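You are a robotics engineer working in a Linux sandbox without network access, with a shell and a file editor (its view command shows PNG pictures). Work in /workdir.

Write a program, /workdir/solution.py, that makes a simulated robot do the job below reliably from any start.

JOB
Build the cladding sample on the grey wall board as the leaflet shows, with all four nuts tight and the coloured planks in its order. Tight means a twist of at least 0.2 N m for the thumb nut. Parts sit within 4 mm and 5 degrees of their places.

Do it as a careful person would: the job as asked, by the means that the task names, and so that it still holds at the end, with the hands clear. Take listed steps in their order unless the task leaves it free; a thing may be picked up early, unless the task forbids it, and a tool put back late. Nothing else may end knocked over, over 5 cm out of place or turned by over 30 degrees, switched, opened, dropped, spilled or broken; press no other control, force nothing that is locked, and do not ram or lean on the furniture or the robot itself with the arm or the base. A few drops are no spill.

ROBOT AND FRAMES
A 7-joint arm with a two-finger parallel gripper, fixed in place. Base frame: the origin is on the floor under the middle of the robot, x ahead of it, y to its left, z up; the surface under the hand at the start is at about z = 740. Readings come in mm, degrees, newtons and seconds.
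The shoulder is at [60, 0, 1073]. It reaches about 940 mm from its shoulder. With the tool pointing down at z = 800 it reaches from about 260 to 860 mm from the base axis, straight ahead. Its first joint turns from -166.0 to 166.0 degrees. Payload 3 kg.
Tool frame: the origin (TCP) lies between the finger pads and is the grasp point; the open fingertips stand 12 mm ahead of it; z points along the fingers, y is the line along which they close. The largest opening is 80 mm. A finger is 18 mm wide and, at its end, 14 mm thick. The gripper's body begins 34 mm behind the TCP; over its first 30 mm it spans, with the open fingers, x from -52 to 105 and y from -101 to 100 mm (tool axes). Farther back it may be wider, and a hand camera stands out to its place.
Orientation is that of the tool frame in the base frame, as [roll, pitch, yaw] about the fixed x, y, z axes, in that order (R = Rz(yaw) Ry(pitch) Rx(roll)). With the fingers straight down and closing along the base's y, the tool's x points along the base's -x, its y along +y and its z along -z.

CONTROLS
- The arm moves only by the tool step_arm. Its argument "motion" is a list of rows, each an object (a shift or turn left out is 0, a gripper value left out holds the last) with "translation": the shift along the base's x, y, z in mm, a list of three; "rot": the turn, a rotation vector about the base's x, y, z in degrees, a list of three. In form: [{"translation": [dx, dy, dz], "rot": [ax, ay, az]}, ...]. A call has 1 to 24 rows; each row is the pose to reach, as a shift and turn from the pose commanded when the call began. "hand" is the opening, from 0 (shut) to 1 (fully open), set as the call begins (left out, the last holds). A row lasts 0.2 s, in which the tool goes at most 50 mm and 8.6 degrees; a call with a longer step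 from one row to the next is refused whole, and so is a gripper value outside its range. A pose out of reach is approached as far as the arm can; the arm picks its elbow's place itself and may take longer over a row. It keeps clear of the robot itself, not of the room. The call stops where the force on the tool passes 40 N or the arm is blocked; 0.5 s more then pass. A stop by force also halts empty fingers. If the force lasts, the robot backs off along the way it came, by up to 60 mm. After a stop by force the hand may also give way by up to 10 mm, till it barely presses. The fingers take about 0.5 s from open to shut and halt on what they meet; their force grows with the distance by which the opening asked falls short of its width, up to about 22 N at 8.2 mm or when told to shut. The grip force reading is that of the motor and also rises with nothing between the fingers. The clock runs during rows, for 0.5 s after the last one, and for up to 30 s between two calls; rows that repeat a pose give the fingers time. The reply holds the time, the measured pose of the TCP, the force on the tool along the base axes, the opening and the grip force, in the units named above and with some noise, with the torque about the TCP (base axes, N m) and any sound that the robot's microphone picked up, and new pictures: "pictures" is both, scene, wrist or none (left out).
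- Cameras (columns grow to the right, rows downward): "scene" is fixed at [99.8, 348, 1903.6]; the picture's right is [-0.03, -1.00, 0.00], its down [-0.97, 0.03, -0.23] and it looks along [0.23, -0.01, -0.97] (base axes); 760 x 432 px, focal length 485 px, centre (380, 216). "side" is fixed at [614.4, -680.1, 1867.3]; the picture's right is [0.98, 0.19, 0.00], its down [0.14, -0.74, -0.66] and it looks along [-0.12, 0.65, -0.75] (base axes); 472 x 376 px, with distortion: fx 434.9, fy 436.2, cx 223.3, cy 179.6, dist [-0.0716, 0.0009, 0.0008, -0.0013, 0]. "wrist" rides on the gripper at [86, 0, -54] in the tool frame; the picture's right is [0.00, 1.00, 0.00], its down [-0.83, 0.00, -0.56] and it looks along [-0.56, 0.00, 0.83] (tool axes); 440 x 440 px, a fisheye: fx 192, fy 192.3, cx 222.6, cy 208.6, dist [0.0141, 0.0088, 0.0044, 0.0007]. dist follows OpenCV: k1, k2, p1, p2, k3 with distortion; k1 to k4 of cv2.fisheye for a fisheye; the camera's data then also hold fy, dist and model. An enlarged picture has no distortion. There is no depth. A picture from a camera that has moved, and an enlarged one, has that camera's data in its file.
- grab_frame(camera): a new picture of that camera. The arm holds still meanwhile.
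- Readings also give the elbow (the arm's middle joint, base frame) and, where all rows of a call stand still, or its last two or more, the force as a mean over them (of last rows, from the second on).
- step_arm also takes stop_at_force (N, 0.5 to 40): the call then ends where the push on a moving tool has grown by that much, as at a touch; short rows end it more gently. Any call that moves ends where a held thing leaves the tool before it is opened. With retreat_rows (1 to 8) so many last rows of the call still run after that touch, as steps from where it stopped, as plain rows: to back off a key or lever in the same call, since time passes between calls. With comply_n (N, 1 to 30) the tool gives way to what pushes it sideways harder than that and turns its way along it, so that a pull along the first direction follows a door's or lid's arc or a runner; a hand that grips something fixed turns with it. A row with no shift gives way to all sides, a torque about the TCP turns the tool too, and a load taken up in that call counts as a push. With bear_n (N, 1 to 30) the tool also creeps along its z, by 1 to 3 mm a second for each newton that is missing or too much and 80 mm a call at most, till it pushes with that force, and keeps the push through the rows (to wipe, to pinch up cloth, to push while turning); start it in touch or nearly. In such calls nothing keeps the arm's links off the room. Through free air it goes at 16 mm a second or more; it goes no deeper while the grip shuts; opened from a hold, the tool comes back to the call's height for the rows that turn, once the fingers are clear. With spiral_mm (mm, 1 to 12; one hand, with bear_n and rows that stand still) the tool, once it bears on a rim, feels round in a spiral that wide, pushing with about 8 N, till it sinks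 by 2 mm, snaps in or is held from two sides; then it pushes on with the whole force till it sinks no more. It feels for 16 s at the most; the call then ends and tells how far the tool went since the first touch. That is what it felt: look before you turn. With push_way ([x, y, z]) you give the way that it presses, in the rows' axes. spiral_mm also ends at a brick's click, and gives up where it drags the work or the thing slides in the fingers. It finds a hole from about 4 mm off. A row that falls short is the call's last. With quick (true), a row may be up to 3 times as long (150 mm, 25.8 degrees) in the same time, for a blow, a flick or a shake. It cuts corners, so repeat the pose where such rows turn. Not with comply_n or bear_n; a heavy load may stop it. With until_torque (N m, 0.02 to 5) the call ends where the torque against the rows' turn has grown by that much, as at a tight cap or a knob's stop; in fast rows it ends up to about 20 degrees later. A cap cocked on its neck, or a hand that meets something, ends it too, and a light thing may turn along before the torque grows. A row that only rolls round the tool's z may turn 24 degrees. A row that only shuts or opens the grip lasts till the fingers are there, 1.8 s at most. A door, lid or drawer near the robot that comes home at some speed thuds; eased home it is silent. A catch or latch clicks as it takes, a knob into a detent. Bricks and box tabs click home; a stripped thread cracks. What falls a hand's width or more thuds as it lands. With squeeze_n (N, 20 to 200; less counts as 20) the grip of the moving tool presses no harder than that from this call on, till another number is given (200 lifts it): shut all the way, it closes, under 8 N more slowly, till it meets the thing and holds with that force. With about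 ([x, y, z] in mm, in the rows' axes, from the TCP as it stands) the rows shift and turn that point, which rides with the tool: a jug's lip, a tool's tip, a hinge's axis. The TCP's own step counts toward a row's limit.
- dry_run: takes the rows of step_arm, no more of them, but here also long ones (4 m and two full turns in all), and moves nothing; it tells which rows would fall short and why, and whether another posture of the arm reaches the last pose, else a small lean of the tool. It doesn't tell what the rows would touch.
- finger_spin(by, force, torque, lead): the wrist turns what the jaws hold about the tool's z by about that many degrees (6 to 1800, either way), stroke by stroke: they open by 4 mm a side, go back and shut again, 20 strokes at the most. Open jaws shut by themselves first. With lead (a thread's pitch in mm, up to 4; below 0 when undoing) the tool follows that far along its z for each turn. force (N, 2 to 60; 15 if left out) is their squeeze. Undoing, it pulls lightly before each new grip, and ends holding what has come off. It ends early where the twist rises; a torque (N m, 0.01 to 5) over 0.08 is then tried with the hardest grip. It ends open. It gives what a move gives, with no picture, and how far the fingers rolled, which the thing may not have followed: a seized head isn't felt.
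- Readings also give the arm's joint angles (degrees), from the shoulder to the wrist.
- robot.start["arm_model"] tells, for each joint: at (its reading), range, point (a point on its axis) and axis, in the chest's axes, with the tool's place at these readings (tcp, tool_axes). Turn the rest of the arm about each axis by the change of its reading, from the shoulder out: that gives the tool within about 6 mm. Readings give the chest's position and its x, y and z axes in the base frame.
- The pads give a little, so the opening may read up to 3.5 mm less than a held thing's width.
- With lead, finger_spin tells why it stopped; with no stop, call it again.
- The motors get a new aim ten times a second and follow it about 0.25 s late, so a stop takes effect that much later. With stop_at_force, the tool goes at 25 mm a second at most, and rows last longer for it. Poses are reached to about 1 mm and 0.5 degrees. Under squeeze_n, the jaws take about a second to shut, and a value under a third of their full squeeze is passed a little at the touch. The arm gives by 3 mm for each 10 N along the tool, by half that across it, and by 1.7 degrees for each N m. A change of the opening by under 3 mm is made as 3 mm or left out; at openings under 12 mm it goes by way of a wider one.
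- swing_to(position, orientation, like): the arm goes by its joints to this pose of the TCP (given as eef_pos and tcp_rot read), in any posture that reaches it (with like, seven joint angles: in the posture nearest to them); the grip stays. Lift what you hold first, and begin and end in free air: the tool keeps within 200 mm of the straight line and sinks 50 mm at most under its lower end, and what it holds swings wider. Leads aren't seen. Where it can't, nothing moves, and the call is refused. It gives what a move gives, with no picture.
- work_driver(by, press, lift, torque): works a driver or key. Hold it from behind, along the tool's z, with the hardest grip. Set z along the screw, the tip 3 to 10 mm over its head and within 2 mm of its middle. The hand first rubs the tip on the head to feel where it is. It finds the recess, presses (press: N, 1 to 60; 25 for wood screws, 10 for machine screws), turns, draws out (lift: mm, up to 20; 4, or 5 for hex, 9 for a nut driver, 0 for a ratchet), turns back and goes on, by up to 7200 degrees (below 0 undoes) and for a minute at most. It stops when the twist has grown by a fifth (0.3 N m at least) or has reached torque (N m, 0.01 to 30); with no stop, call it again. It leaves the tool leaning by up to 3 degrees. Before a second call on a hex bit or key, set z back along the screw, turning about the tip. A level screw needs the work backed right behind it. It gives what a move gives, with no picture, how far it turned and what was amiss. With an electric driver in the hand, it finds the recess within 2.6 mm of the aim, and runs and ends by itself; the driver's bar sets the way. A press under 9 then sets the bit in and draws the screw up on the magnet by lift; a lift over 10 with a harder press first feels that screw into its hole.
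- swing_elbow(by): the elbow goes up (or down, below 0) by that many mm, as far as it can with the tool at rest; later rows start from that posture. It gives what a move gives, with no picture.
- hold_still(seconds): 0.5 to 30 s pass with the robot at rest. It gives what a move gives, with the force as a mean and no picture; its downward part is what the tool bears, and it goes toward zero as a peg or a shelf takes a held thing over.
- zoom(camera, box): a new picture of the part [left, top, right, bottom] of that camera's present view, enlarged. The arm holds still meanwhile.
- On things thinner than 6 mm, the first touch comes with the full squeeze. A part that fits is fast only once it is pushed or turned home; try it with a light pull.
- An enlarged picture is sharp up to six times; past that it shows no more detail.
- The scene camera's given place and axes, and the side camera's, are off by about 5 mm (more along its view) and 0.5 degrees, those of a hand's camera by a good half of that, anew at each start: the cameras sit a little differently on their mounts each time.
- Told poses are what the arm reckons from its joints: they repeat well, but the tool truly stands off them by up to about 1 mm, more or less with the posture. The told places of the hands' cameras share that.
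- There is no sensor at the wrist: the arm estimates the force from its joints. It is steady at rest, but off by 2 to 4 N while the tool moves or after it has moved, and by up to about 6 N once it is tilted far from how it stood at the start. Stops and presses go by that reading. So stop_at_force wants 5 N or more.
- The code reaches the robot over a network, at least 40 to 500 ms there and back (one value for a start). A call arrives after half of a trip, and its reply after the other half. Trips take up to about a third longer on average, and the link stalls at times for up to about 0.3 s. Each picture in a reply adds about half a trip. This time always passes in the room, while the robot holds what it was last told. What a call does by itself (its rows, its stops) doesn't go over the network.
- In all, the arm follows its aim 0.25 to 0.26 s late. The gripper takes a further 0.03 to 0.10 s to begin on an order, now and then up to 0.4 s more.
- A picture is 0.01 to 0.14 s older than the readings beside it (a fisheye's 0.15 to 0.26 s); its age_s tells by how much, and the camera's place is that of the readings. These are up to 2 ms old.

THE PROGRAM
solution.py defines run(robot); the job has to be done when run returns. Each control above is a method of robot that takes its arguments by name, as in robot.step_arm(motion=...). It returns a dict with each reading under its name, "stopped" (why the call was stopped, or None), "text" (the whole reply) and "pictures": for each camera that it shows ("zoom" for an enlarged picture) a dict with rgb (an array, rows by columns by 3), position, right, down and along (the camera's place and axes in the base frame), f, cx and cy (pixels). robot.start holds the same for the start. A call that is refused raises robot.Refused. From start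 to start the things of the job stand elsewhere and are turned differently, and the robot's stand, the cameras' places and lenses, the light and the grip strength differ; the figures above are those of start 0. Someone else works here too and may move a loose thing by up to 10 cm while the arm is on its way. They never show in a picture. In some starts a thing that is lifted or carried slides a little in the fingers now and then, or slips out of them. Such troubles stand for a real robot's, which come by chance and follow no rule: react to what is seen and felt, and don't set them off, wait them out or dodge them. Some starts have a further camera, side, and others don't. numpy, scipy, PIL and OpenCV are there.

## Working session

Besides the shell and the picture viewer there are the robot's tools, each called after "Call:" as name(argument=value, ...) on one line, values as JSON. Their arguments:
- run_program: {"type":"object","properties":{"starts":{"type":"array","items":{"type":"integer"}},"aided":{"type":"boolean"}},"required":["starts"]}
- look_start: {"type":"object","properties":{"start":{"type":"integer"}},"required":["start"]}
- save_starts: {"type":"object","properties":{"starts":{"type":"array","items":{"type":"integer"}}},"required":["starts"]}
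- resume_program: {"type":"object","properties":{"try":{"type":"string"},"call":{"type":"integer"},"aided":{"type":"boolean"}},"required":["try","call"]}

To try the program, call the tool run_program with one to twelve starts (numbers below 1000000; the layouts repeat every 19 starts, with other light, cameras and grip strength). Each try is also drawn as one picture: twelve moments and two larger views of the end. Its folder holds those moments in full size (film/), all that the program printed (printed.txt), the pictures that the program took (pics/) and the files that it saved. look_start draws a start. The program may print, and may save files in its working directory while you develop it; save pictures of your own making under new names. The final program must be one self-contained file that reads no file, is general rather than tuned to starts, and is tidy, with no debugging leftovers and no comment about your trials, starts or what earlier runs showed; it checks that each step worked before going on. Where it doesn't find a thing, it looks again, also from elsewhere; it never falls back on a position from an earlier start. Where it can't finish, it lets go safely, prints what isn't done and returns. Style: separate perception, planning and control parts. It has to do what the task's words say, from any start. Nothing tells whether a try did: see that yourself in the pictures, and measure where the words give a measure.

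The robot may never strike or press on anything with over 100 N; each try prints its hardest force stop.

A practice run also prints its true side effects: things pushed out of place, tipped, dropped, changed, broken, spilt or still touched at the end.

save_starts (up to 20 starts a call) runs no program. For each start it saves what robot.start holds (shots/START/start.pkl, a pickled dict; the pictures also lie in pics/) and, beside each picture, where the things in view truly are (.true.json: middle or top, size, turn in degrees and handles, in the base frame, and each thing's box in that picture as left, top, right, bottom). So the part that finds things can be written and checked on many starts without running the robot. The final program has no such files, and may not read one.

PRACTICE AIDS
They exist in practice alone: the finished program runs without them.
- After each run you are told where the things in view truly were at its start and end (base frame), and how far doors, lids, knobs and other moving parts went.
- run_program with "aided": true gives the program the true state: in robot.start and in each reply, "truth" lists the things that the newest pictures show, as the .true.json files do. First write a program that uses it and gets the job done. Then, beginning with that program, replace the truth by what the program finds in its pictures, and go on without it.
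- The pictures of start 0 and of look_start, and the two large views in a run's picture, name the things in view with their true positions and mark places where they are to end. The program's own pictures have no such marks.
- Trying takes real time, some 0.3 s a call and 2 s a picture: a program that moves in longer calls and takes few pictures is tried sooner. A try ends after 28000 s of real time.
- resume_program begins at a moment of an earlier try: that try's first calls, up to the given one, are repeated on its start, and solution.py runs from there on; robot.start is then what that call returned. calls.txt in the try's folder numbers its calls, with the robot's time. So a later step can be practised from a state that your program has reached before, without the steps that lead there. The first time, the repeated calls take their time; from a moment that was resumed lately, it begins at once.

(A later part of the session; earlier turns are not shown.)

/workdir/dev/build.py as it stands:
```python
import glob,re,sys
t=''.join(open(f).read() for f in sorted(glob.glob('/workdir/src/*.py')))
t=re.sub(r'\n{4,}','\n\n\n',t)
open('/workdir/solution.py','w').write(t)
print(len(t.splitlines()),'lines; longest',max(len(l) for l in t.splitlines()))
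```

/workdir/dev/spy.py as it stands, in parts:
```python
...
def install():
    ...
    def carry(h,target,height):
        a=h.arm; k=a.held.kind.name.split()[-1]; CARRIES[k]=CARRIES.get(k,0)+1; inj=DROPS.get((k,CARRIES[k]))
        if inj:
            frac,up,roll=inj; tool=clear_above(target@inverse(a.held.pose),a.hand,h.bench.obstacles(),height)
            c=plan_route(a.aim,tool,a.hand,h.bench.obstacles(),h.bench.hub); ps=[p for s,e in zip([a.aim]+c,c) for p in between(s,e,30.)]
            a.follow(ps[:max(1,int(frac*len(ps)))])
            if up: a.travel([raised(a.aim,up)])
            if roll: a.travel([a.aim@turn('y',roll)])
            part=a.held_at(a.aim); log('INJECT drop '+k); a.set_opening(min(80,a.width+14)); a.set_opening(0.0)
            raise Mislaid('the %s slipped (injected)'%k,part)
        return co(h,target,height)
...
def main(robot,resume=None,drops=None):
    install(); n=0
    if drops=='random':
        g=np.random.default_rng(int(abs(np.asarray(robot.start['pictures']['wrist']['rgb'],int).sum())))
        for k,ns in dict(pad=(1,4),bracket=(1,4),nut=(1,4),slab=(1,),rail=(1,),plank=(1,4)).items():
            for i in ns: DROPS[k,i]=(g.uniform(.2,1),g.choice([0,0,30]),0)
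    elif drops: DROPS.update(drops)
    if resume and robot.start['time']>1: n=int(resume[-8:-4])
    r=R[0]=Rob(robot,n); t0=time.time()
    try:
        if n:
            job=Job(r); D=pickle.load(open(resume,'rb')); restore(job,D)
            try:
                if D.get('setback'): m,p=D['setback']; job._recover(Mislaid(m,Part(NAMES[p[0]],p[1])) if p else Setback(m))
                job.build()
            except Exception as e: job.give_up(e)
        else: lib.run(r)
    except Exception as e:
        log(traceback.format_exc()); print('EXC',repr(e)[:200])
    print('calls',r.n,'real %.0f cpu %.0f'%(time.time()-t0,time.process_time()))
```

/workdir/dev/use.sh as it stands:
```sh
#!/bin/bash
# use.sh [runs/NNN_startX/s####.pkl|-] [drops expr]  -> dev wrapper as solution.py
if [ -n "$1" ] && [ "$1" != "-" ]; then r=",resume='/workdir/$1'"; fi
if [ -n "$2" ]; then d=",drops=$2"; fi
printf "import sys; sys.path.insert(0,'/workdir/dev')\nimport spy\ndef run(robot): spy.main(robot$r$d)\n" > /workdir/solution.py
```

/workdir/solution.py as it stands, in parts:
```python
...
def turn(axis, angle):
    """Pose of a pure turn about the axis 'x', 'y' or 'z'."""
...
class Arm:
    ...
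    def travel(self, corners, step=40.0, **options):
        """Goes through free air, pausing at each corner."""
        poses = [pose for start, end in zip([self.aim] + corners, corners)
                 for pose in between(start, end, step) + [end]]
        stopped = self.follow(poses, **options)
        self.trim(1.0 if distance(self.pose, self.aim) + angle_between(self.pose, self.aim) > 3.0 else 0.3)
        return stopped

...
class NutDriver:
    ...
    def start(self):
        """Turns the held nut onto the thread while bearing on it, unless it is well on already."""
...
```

```bash
cd /workdir; cat src/40_arm.py src/50_survey.py
```

```text
# ======================================================================================
# Control: the arm, the gripper and the cameras
# ======================================================================================

ROWS_PER_CALL = 24
LEAST_SQUEEZE = 2.0
MOST_ROLL = 15.0


class Setback(Exception):
    """A step went wrong in a way that a fresh look and another try may mend."""


class Mislaid(Setback):
    """A part has come to lie somewhere near the given pose, in whatever way."""

    def __init__(self, message, part):
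        super().__init__(message)
        self.part = part


class Arm:
    """Moves the tool, keeps the latest readings, and takes calibrated pictures. Its poses are
    those of the fingers, which stand off the told tool frame by the calibrated offset. The
    part that it holds, if any, is posed in the tool frame."""

    def __init__(self, robot):
        self.robot = robot
        self.offset = np.eye(4)
        self._read(robot.start)
        self.aim = self.pose
        self.held = None
        picture = robot.grab_frame(camera='wrist')['pictures']['wrist']
        self.lens = Lens(picture)
        self.mount = inverse(self.pose) @ told_camera(picture)

    def _read(self, reply):
        self.reply = reply
        told = shift(*reply['eef_pos'])
        told[:3, :3] = Rotation.from_euler('xyz', reply['tcp_rot'], degrees=True).as_matrix()
        self.pose = told @ self.offset
        self.width, self.squeeze = reply['gripper_width'], reply['gripper_force']
        self.joints = np.array(reply['joint angles'])
        return reply['stopped']

    def correct_camera(self, correction):
        self.mount = self.mount @ correction

    def correct_fingers(self, offset):
        self.offset, self.pose, self.aim = (p @ offset for p in (self.offset, self.pose, self.aim))
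        self.mount = inverse(offset) @ self.mount

    @property
    def hand(self):
        return Hand(self.width, self.held)

    def held_at(self, tool):
        """The held part in the base frame, with the tool at this pose."""
        return Part(self.held.kind, tool @ self.held.pose)

    def follow(self, poses, opening=None, **options):
        """Goes through the poses, one per row. Gives the reason if it was stopped. A slip is
        noticed some two rows late."""
        if opening is not None:
            options['hand'] = float(np.clip(opening / FULL_OPENING, 0.0, 1.0))
        back = inverse(self.offset)
        for first in range(0, len(poses), ROWS_PER_CALL):
            chunk, width = poses[first:first + ROWS_PER_CALL], self.width
            path = [self.aim] + chunk
            rows = [{'translation': (pose @ back - self.aim @ back)[:3, 3].tolist(),
                     'rot': rotation_between(self.aim, pose).tolist()} for pose in chunk]
            stopped = self._read(self.robot.step_arm(motion=rows, **options))
            if stopped and "row's line" in stopped:
                self.aim = nearest_on_path(path, self.pose)
            else:
                self.aim = self.pose if stopped or 'bear_n' in options else chunk[-1]
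            if self.held and not self.bears_on(0.4 * width):
                reached = np.argmin([distance(pose, self.pose) for pose in path])
                part, self.held = self.held_at(path[max(0, reached - 2)]), None
                raise Mislaid(f'the {part.kind.name} slipped out of the fingers', part)
            if stopped:
                return stopped
        return None

    def bears_on(self, least_width):
        """Whether the fingers press on something. Foam gives by jerks, so a weak reading is taken again."""
        if self.squeeze < LEAST_SQUEEZE:
            self._read(self.robot.hold_still(seconds=1.0))
        return self.width > least_width and self.squeeze >= LEAST_SQUEEZE

    def move(self, target, step=40.0, **options):
        """A straight move, with at most step mm per row."""
        return self.follow(between(self.aim, target, step), **options)

    def travel(self, corners, step=40.0, **options):
        """Goes through free air, pausing at each corner."""
        poses = [pose for start, end in zip([self.aim] + corners, corners)
                 for pose in between(start, end, step) + [end]]
        stopped = self.follow(poses, **options)
        self.trim(1.0 if distance(self.pose, self.aim) + angle_between(self.pose, self.aim) > 3.0 else 0.3)
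        return stopped

    @property
    def is_contorted(self):
        return abs(self.joints[2]) > 70.0 or abs(self.joints[4]) > 80.0

    def ease(self):
        """Long moves roll the upper arm and swing the elbow aside. Undoes that in steps so small
        that the tool keeps its place."""
        lean, roll = np.abs(self.joints[1:3])
        if roll > MOST_ROLL and not self.is_contorted:
            for steps_left in range(int(roll * np.sqrt(lean) / 85.0) + 1, 0, -1):
                self.swing_to(self.aim, 1.0 / steps_left)
            self.trim()

    def swing_to(self, pose, part=1.0):
        """Goes to the pose by the joints, and by this part toward the posture with the elbow up."""
        told, (_, lean, _, elbow, _, wrist, _) = pose @ inverse(self.offset), self.joints
        easy = bearing(told[:3, 3] - SHOULDER), lean, 0.0, elbow, 0.0, wrist, -twist_of(told)
        angles = Rotation.from_matrix(told[:3, :3]).as_euler('xyz', degrees=True)
        like = self.joints + part * (easy - self.joints)
        try:
            reply = self.robot.swing_to(position=told[:3, 3].tolist(), orientation=angles.tolist(),
                                        like=like.tolist())
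        except self.robot.Refused:
            return
        stopped = self._read(reply)
        self.aim = self.pose if stopped else pose

    def trim(self, part=1.0):
        """Makes later moves allow for this part of what the tool stands off its aim by."""
        error = part * np.r_[(self.pose - self.aim)[:3, 3], rotation_between(self.aim, self.pose)]
        self.aim = moved_to(nudge(error) @ self.aim, self.aim[:3, 3] + error[:3])

    def settle(self, target):
        """Works off the last tenths of a mm by which the fingers stand to one side of the target."""
        across = target[:3, 1]
        for _ in range(5):
            error = (self.pose - target)[:3, 3] @ across
            if abs(error) < 0.2:
                return
            self.follow([shift(*-0.5 * error * across) @ self.aim])

    def search_hole(self):
        """Bears down and feels round in a small spiral until the tool sinks."""
        self.follow([self.aim] * 3, bear_n=9.0, spiral_mm=2.5, push_way=[0.0, 0.0, -1.0])

    def feel(self, target, force, step=5.0):
        """A slow straight move that ends at a touch. As the force is only estimated, a touch
        counts when a second push gets no farther. Gives whether there was one."""
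        for _ in range(6):
            before = self.pose
            if not self.move(target, step, stop_at_force=force):
                return False
            if distance(before, self.pose) < 1.5:
                break
        return True

    def set_opening(self, opening):
        self.held = None
        if self.follow([self.aim] * 3, opening):
            self.follow([self.aim] * 5, opening)

    def look(self, points=None, border=8.0):
        """A wrist picture: the whole of it, or enlarged so that it just shows the points."""
        box = None if points is None else self._box_around(points, border)
        if box is None:
            picture = self.robot.grab_frame(camera='wrist')['pictures']['wrist']
        else:
            picture = self.robot.zoom(camera='wrist', box=box)['pictures']['zoom']
        hand = np.vstack([PALM, finger_blocks(self.width) + (-1.5, 1.5, -0.5, 0.5, 0, 0.5)])
        return View(picture, self.pose @ self.mount, [(self.pose, hand)], self.pose)

    def _box_around(self, points, border):
        """The part of the picture to enlarge, or None if that would show no more detail."""
        pixels = self.lens.pixels(transform(inverse(self.pose @ self.mount), points))
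        pixels = np.clip(pixels, 0, self.lens.size)
        low, high = pixels.min(0) - border, pixels.max(0) + border
        size = max((high - low).max(), 100.0)
        if size > 0.6 * self.lens.size[0]:
            return None
        corner = np.clip((low + high - size) / 2, 0, self.lens.size - size)
        return [float(value) for value in np.floor([*corner, *(corner + size)])]


# ======================================================================================
# Control: getting about, and looking the bench over
# ======================================================================================

# Twist of the hand, its height, and how far the camera stands back from the board's middle.
CALIBRATION_STANCES = [(-90, 960, 30), (-45, 900, 60), (0, 980, 60), (0, 880, 90), (45, 900, 60),
                       (90, 960, 30), (160, 950, -60)]
# Spots over the table (see Table.spot), and the hand's turn from looking toward the back.
LOOKOUTS = [(-0.56, -0.25, 0), (0.56, -0.25, 0), (0.0, -0.45, 0), (0.5, 0.2, -45), (-0.5, 0.2, 45),
            (-0.6, -0.6, 60), (0.6, -0.6, -60), (0.0, -0.2, 180)]
# Twists of the hand for seeing a thing from all sides.
ROUND_TWISTS = (-70.0, 10.0, 90.0, 150.0)
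LEAST_SUPPORT = 0.42
NEAR_LEVEL = (4.0, 4.0, 0.5, 0.0, 0.0, 1.0)


class Unfinished(Exception):
    """The job cannot go on."""


class Scout:
    """Takes the hand about without touching anything, and keeps the bench's model up to date."""

    def __init__(self, arm):
        self.arm = arm
        self.bench = None

    def go(self, target, opening=None):
        """Goes round all that is known to be in the way. An empty hand takes the given opening."""
        arm, bench = self.arm, self.bench
        opening = None if arm.held else opening
        hand = Hand(max(arm.width, opening or 0.0), arm.held)
        corners = plan_route(arm.aim, target, hand, bench.obstacles(), bench.hub)
        if corners is None:
            raise Setback('there is no clear way for the hand')
        stopped = arm.travel(corners, 30.0 if arm.held else 42.0, opening=opening)
        if stopped or distance(arm.pose, target) > 6.0 or angle_between(arm.pose, target) > 3.0:
            raise Setback(f'the hand did not get there ({stopped or "out of reach"})')
        arm.ease()

    def go_near(self, pose, opening=FULL_OPENING):
        hand = Hand(opening, self.arm.held)
        self.go(vantage(pose, hand, self.bench.obstacles(), self.bench.hub), opening)

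    def withdraw(self):
        """Takes the hand high over the table, and unwinds the arm there if it needs that."""
        arm, hub = self.arm, self.bench.hub
        pose = tool_pose((*hub[:2], HIGHEST - 50.0), bearing(hub - SHOULDER))
        try:
            self.go_near(pose)
        finally:
            if arm.is_contorted and arm.pose[2, 3] > TABLE_Z + 220.0:
                arm.swing_to(arm.aim)

    def lookout(self, x, y, turned):
        table = self.bench.table
        self.go_near(tool_pose(table.spot(x, y, 300.0), bearing(table.pose[:3, 1]) + turned))
        return self.arm.look()

    def open_up(self):
        """Finds the table, the board and the leaflet, calibrates the hand's camera, and finds
        the parts. Gives the order of the planks."""
        views = [self._face_table()]
        self._find_board_and_leaflet(views)
        correction = self._calibrate()
        for view in views:
            view.camera = view.camera @ correction
        order = self._read_leaflet()
        self._measure_table(views)
        for view in views:
            self.bench.take_in(view)
        self.search(LOOKOUTS[2:])
        return order

    def search(self, lookouts=LOOKOUTS, kinds=KIT):
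        """Looks from one place after another until no part of these kinds is missing."""
        for spot in lookouts:
            if set(kinds) & set(self.bench.missing()):
                self.bench.take_in(self.lookout(*spot))

    def _face_table(self):
        """Brings the hand high over the table's middle, shifting it before turning it, as a
        wall may be near. Gives the picture from there."""
        arm = self.arm
        arm.travel([raised(arm.aim, HIGHEST - arm.aim[2, 3])], opening=FULL_OPENING)
        views = [arm.look()]
        for _ in range(3):
            table = find_table(views)
            if table is None:
                raise Unfinished('the table is not in view')
            self.bench = Bench(table)
            hub = tool_pose((*self.bench.hub[:2], HIGHEST), bearing(self.bench.hub - SHOULDER))
            if distance(arm.aim, hub) < 60.0 and angle_between(arm.aim, hub) < 10.0:
                break
            arm.travel([moved_to(arm.aim, hub[:3, 3]), hub])
            arm.ease()
            views.append(arm.look())
        return views[-1]

    def _find_board_and_leaflet(self, views):
        """Looks beyond the table's edges too, as large things may hide where it goes on."""
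        bench = self.bench
        for spot in LOOKOUTS[2:] + LOOKOUTS[:2]:
            region = Table(bench.table.pose, bench.table.half + 400.0)
            if bench.board is None:
                boards = find_parts(Overhead(views[-1]), region, [WALL_BOARD])
                bench.board = self._facing_robot(boards[0].pose) if boards else None
            if bench.leaflet is None:
                bench.leaflet = find_leaflet(Overhead(views[-1], bench.screens(), radius=600.0), region)
            if bench.board is not None and bench.leaflet is not None:
                bench.table = find_table(views, bench.footprints())
                return
            views.append(self.lookout(*spot))
            bench.table = find_table(views) or bench.table
        raise Unfinished('the board or the leaflet was not found')

    def _measure_table(self, views):
        """Looks at both ends of the table, and again farther out if it proves longer."""
        bench = self.bench
        for _ in range(3):
            views += [self.lookout(*spot) for spot in LOOKOUTS[:2]]
            before, bench.table = bench.table, find_table(views, bench.footprints())
            if bench.table.half[0] < before.half[0] + 80.0:
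                break
        bench.table.walls = [(0, 1)] + [(side, 0) for side in (-1, 1)
                                        if not is_open_side(views, bench.table, side)]

    def _facing_robot(self, board):
        """The board is the same either way round; its x is taken to run to the robot's right."""
        rightward = board[:3, 0] @ self.bench.table.pose[:3, 0] > 0
        return board if rightward else board @ turn('z', 180.0)

    def _calibrate(self):
        arm, bench = self.arm, self.bench
        for _ in range(3):
            middle = bench.board[:3, 3]
            away, views = bearing(middle - SHOULDER), []
            for twist, height, back in CALIBRATION_STANCES:
                spot = middle + (86.0 - back) * direction(away + twist) - 30.0 * direction(away)
                self.go_near(tool_pose((*spot[:2], height), away + twist))
                views.append(arm.look(transform(bench.board, BOARD.corners)))
            correction, board = calibrate_camera(views, bench.board)
            if min(fit_pose([view], BOARD, board, (0, 0, 0, 0, 0, 0.01)).support for view in views) > 0.55:
                break
            self.relocate_board()
        else:
            raise Unfinished("the hand's camera could not be calibrated")
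        bench.board = board
        arm.correct_camera(correction)
        for back in (130.0, 80.0, 180.0):
            spot = middle - back * direction(away)
            self.go_near(tool_pose((*spot[:2], TABLE_Z + 110.0), away), 40.0)
            fit = locate_fingers(arm.look(transform(arm.pose, FingerMarks(arm.width).points)), arm.width)
            if fit.support > 0.75:
                arm.correct_fingers(fit.pose)
                break
        return correction

    def _read_leaflet(self):
        bench = self.bench
        for back, aside in ((230.0, 0.0), (190.0, 100.0), (260.0, -60.0)):
            foot = bench.leaflet @ inverse(LEAFLET_LEAN)
            self.go_near(foot @ tool_pose((aside, -back + 70.0, 230.0), 90.0, -12.0))
            sheet = block_corners((-230, 230, -10, 200, 0, 0))
            view = self.arm.look(transform(bench.leaflet, sheet))
            aligned = align_leaflet(view, bench.leaflet)
            slip = (inverse(bench.leaflet) @ aligned)[0, 3]
            fit = fit_pose([view], LEAFLET, bench.leaflet @ shift(x=slip), slack=3.0)
            order = read_order(view, align_leaflet(view, fit.pose))
            if order:
                bench.leaflet = fit.pose
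                return order
        raise Unfinished('the order of the planks could not be read from the leaflet')

    def relocate_board(self):
        """Finds the board again, with all that is on it, in case it has been moved."""
        bench, assembly = self.bench, self.bench.assembly()
        for spot in LOOKOUTS[2:]:
            view = self.lookout(*spot)
            rough = locate_near(view, assembly, bench.board, 120.0, 30.0)
            guesses = bench.board, locate_near(view, assembly, rough, 20.0, 6.0)
            stayed, moved = (fit_pose([view], assembly, guess, slack=3.0) for guess in guesses)
            if moved.support > max(0.5, stayed.support + 0.1):
                bench.board = moved.pose
            if max(stayed.support, moved.support) > 0.5:
                return
        raise Unfinished('the board was lost from view')

    def look_round(self, point):
        """Whole and enlarged pictures of what lies about this point, from several sides."""
        arm, pairs = self.arm, []
        away = bearing(point - SHOULDER)
        for twist in sorted(ROUND_TWISTS, key=lambda angle: abs(angle - twist_of(arm.aim))):
            spot = point + 10.0 * direction(away + twist)
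            self.go_near(tool_pose((*spot[:2], point[2] + 190.0), away + twist))
            pairs.append((arm.look(), arm.look(point + block_corners((-85, 85, -85, 85, 10, 50)))))
        return pairs

    def find_near(self, kind, point):
        """Looks for a part that lies any way near this point. Gives whether it was found."""
        bench, radius = self.bench, kind.shape.radius
        for least in (0.8, 0.6):
            point = np.r_[point[:2], TABLE_Z]
            pairs = self.look_round(point)
            part = find_fallen(pairs, bench.table, kind, point, radius + 100.0, bench.things())
            if part is None or part.match < 0.45:
                break
            if part.match > least:
                bench.loose.append(part)
                for whole, _ in pairs[::2]:
                    bench.take_in(whole)
                return True
            point = part.middle
        return False

    def hunt(self, kind):
        """Looks for a part that lies any way: where one was last seen, and wherever its paint shows."""
        tried, known = [], len(self.bench.of_kind(kind))
        for place in self._likely_places(kind):
            if len(self.bench.of_kind(kind)) > known:
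                return
            if all(np.linalg.norm((place - other)[:2]) > 55.0 for other in tried):
                if self.find_near(kind, place):
                    return
                tried.append(place)
            if len(tried) > 14:
                break
        raise Unfinished(f'a {kind.name} cannot be found')

    def _likely_places(self, kind):
        bench = self.bench
        lost = [part.middle for part in bench.mislaid + bench.vanished[::-1] if part.kind is kind]
        yield from lost[:1]
        for spot in LOOKOUTS:
            view = self.lookout(*spot)
            bench.take_in(view)
            solids = [(pose, shape.hull) for pose, shape in bench.things()]
            places = unexplained_paint(view, bench.table, kind, solids)
            yield from sorted(places, key=lambda place: np.linalg.norm(place - (lost or [bench.hub])[0]))[:3]
        yield from transform(bench.board, [(i * 80.0, j * 65.0, 0.0) for i, j in CORNERS])
        yield from lost[1:]

    def inspect(self, part):
        """Looks closely at a loose part under the hand, and at its neighbours. Gives the part
        as it now lies, or None if it is not there. An upturned nut half fits an upright one."""
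        arm, bench = self.arm, self.bench
        if part.stands:
            bench.take_in(arm.look())
            part = next((other for other in bench.of_kind(part.kind)
                         if other.stands and np.linalg.norm(other.middle - part.middle) < 25.0), None)
        if part is None:
            return None
        view = arm.look(transform(part.pose, part.kind.shape.corners), border=14.0)
        screens = bench.screens() + [other.solid for other in bench.loose if other is not part]
        if part.stands:
            fit = refine(view, part.kind, part.pose, 6.0, screens)
        else:
            fit = fit_pose([view], part.kind.shape, part.pose, (2, 2, 0, 0, 0, 2), screens=screens, slack=2.5)
        if fit.support < (0.65 if part.kind is NUTS and part.stands else LEAST_SUPPORT):
            raise Mislaid(f'the {part.kind.name} does not lie as it seemed to', part)
        part.pose, part.detail = fit.pose, view.scale(part.middle)
        return part

    def sight_board(self, view, screens):
        """The board's pose as this view shows it, with the error that the arm has here."""
        bench, assembly = self.bench, self.bench.assembly()
        fit = fit_pose([view], assembly, bench.board, NEAR_LEVEL, screens=screens)
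        if fit.support < 0.6:
            guess = locate_near(view, assembly, bench.board, 16.0, 5.0, screens)
            other = fit_pose([view], assembly, guess, NEAR_LEVEL, screens=screens, slack=2.5)
            fit = other if other.support > fit.support + 0.05 else fit
        if fit.support < LEAST_SUPPORT:
            raise Setback('the board is not where it was')
        bench.board = raised(fit.pose, TABLE_Z + BOARD_THICKNESS - fit.pose[2, 3])
        return fit.pose

    def look_at_seat(self, kind, seat):
        """A close view of a seat on the board, and of the part in the hand."""
        arm = self.arm
        corners = kind.shape.corners
        around = transform(self.bench.board @ seat, np.vstack([corners, grid(45.0, 45.0)]))
        held = transform(arm.pose @ arm.held.pose, corners) if arm.held else around
        return arm.look(np.vstack([around, held]))

    def measure_on_board(self, parts, freedom):
        """Fits of the parts (posed in the board's frame, the first one under the hand) to a close
        view, given in the board's frame."""
        bench = self.bench
        view = self.look_at_seat(parts[0].kind, parts[0].pose)
        solids = {part: (bench.board @ part.pose, part.kind.shape.hull) for part in parts + bench.fitted}
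        board = self.sight_board(view, [solids[part] for part in parts if part not in bench.fitted])
        fits = [fit_pose([view], part.kind.shape, board @ part.pose, freedom, board, slack=2.5,
                         screens=[solid for other, solid in solids.items() if other is not part])
                for part in parts]
        return [fit._replace(pose=inverse(board) @ fit.pose) for fit in fits]
```

```bash
cd /workdir; python3 - <<'E'
import sys; sys.path.insert(0,'dev')
t=open('dev/spy.py').read()
t=t.replace("frac,up,roll=inj;","frac,up,roll,xr=(*inj,0)[:4];")
t=t.replace("            if roll: a.travel([a.aim@turn('y',roll)])\n","            if roll: a.travel([a.aim@turn('y',roll)])\n            if xr: a.travel([a.aim@turn('x',xr)])\n")
t=t.replace("    elif drops: DROPS.update(drops)","""    elif drops=='hard':
        g=np.random.default_rng(int(abs(np.asarray(robot.start['pictures']['wrist']['rgb'],int).sum())))
        for k,ns in dict(nut=(2,),slab=(1,),rail=(1,),plank=(2,),bracket=(3,)).items():
            for i in ns: DROPS[k,i]=(g.uniform(.1,.9),40,g.choice([0,20]) if k in('nut','bracket') else 0,g.choice([-28,28,0]))
    elif drops: DROPS.update(drops)""")
open('dev/spy.py','w').write(t)
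E
python3 dev/build.py; cp solution.py /tmp/sol_full.py; cat dev/lib.py | head -30; dev/use.sh - "'hard'"; cat solution.py
```

```text
2937 lines; longest 124
"""dev: loads src/*.py into this namespace"""
import glob as _g, pickle, sys, os, time
for _f in sorted(_g.glob('/workdir/src/*.py')):
    exec(compile(open(_f).read(), _f, 'exec'))
np.set_printoptions(precision=2, suppress=True, linewidth=200)
def overlay(view, items, sc=2, text=None):
    im = cv2.resize(view.rgb, None, fx=sc, fy=sc, interpolation=cv2.INTER_CUBIC)
    for it in items:
        shape, pose = it[:2]; col = it[2] if len(it) > 2 else (255, 0, 0)
        pts, _ = visible_edges(view, shape, pose)
        for q in view.project(transform(pose, pts)):
            cv2.circle(im, tuple(np.round(((q + .5) * sc - .5) * 16).astype(int).tolist()), 10, col, -1, cv2.LINE_AA, 4)
    if text: cv2.putText(im, text, (4, 14), 0, .5, (255, 255, 0), 1)
    return im
def save(name, im): cv2.imwrite(name, im[:, :, ::-1])
def sheet(name, ims, cols):
    h = max(i.shape[0] for i in ims); w = max(i.shape[1] for i in ims); rows = -(-len(ims) // cols)
    M = np.zeros((rows * h, cols * w, 3), np.uint8)
    for k, i in enumerate(ims): M[k // cols * h:k // cols * h + i.shape[0], k % cols * w:k % cols * w + i.shape[1]] = i
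    save(name, M)
def xyzw(p): return np.r_[p[:3, 3], bearing(p[:3, 0])]
def six(p): return np.r_[p[:3, 3], Rotation.from_matrix(p[:3, :3]).as_rotvec(degrees=True)]
COL={'grey':(150,150,150),'blue':(60,90,220),'brass':(220,170,40),'yellow':(230,220,80),'white':(255,255,255),'green':(40,170,80),'red':(220,50,50),'black':(30,30,30)}
def plan_picture(b,extra=(),sc=.5,text=''):
    F=b.table.pose; im=np.full((int(800*sc),int(1250*sc),3),60,np.uint8)
    def px(p): q=transform(inverse(F),p); return np.round(np.c_[625+q[...,0],400-q[...,1]]*sc).astype(np.int32)
    def poly(pose,blocks,col,fill=True):
        for k in blocks:
            h=cv2.convexHull(px(transform(pose,block_corners(k))))
            cv2.fillPoly(im,[h],col) if fill else cv2.polylines(im,[h],True,col,1)
import sys; sys.path.insert(0,'/workdir/dev')
import spy
def run(robot): spy.main(robot,drops='hard')
```

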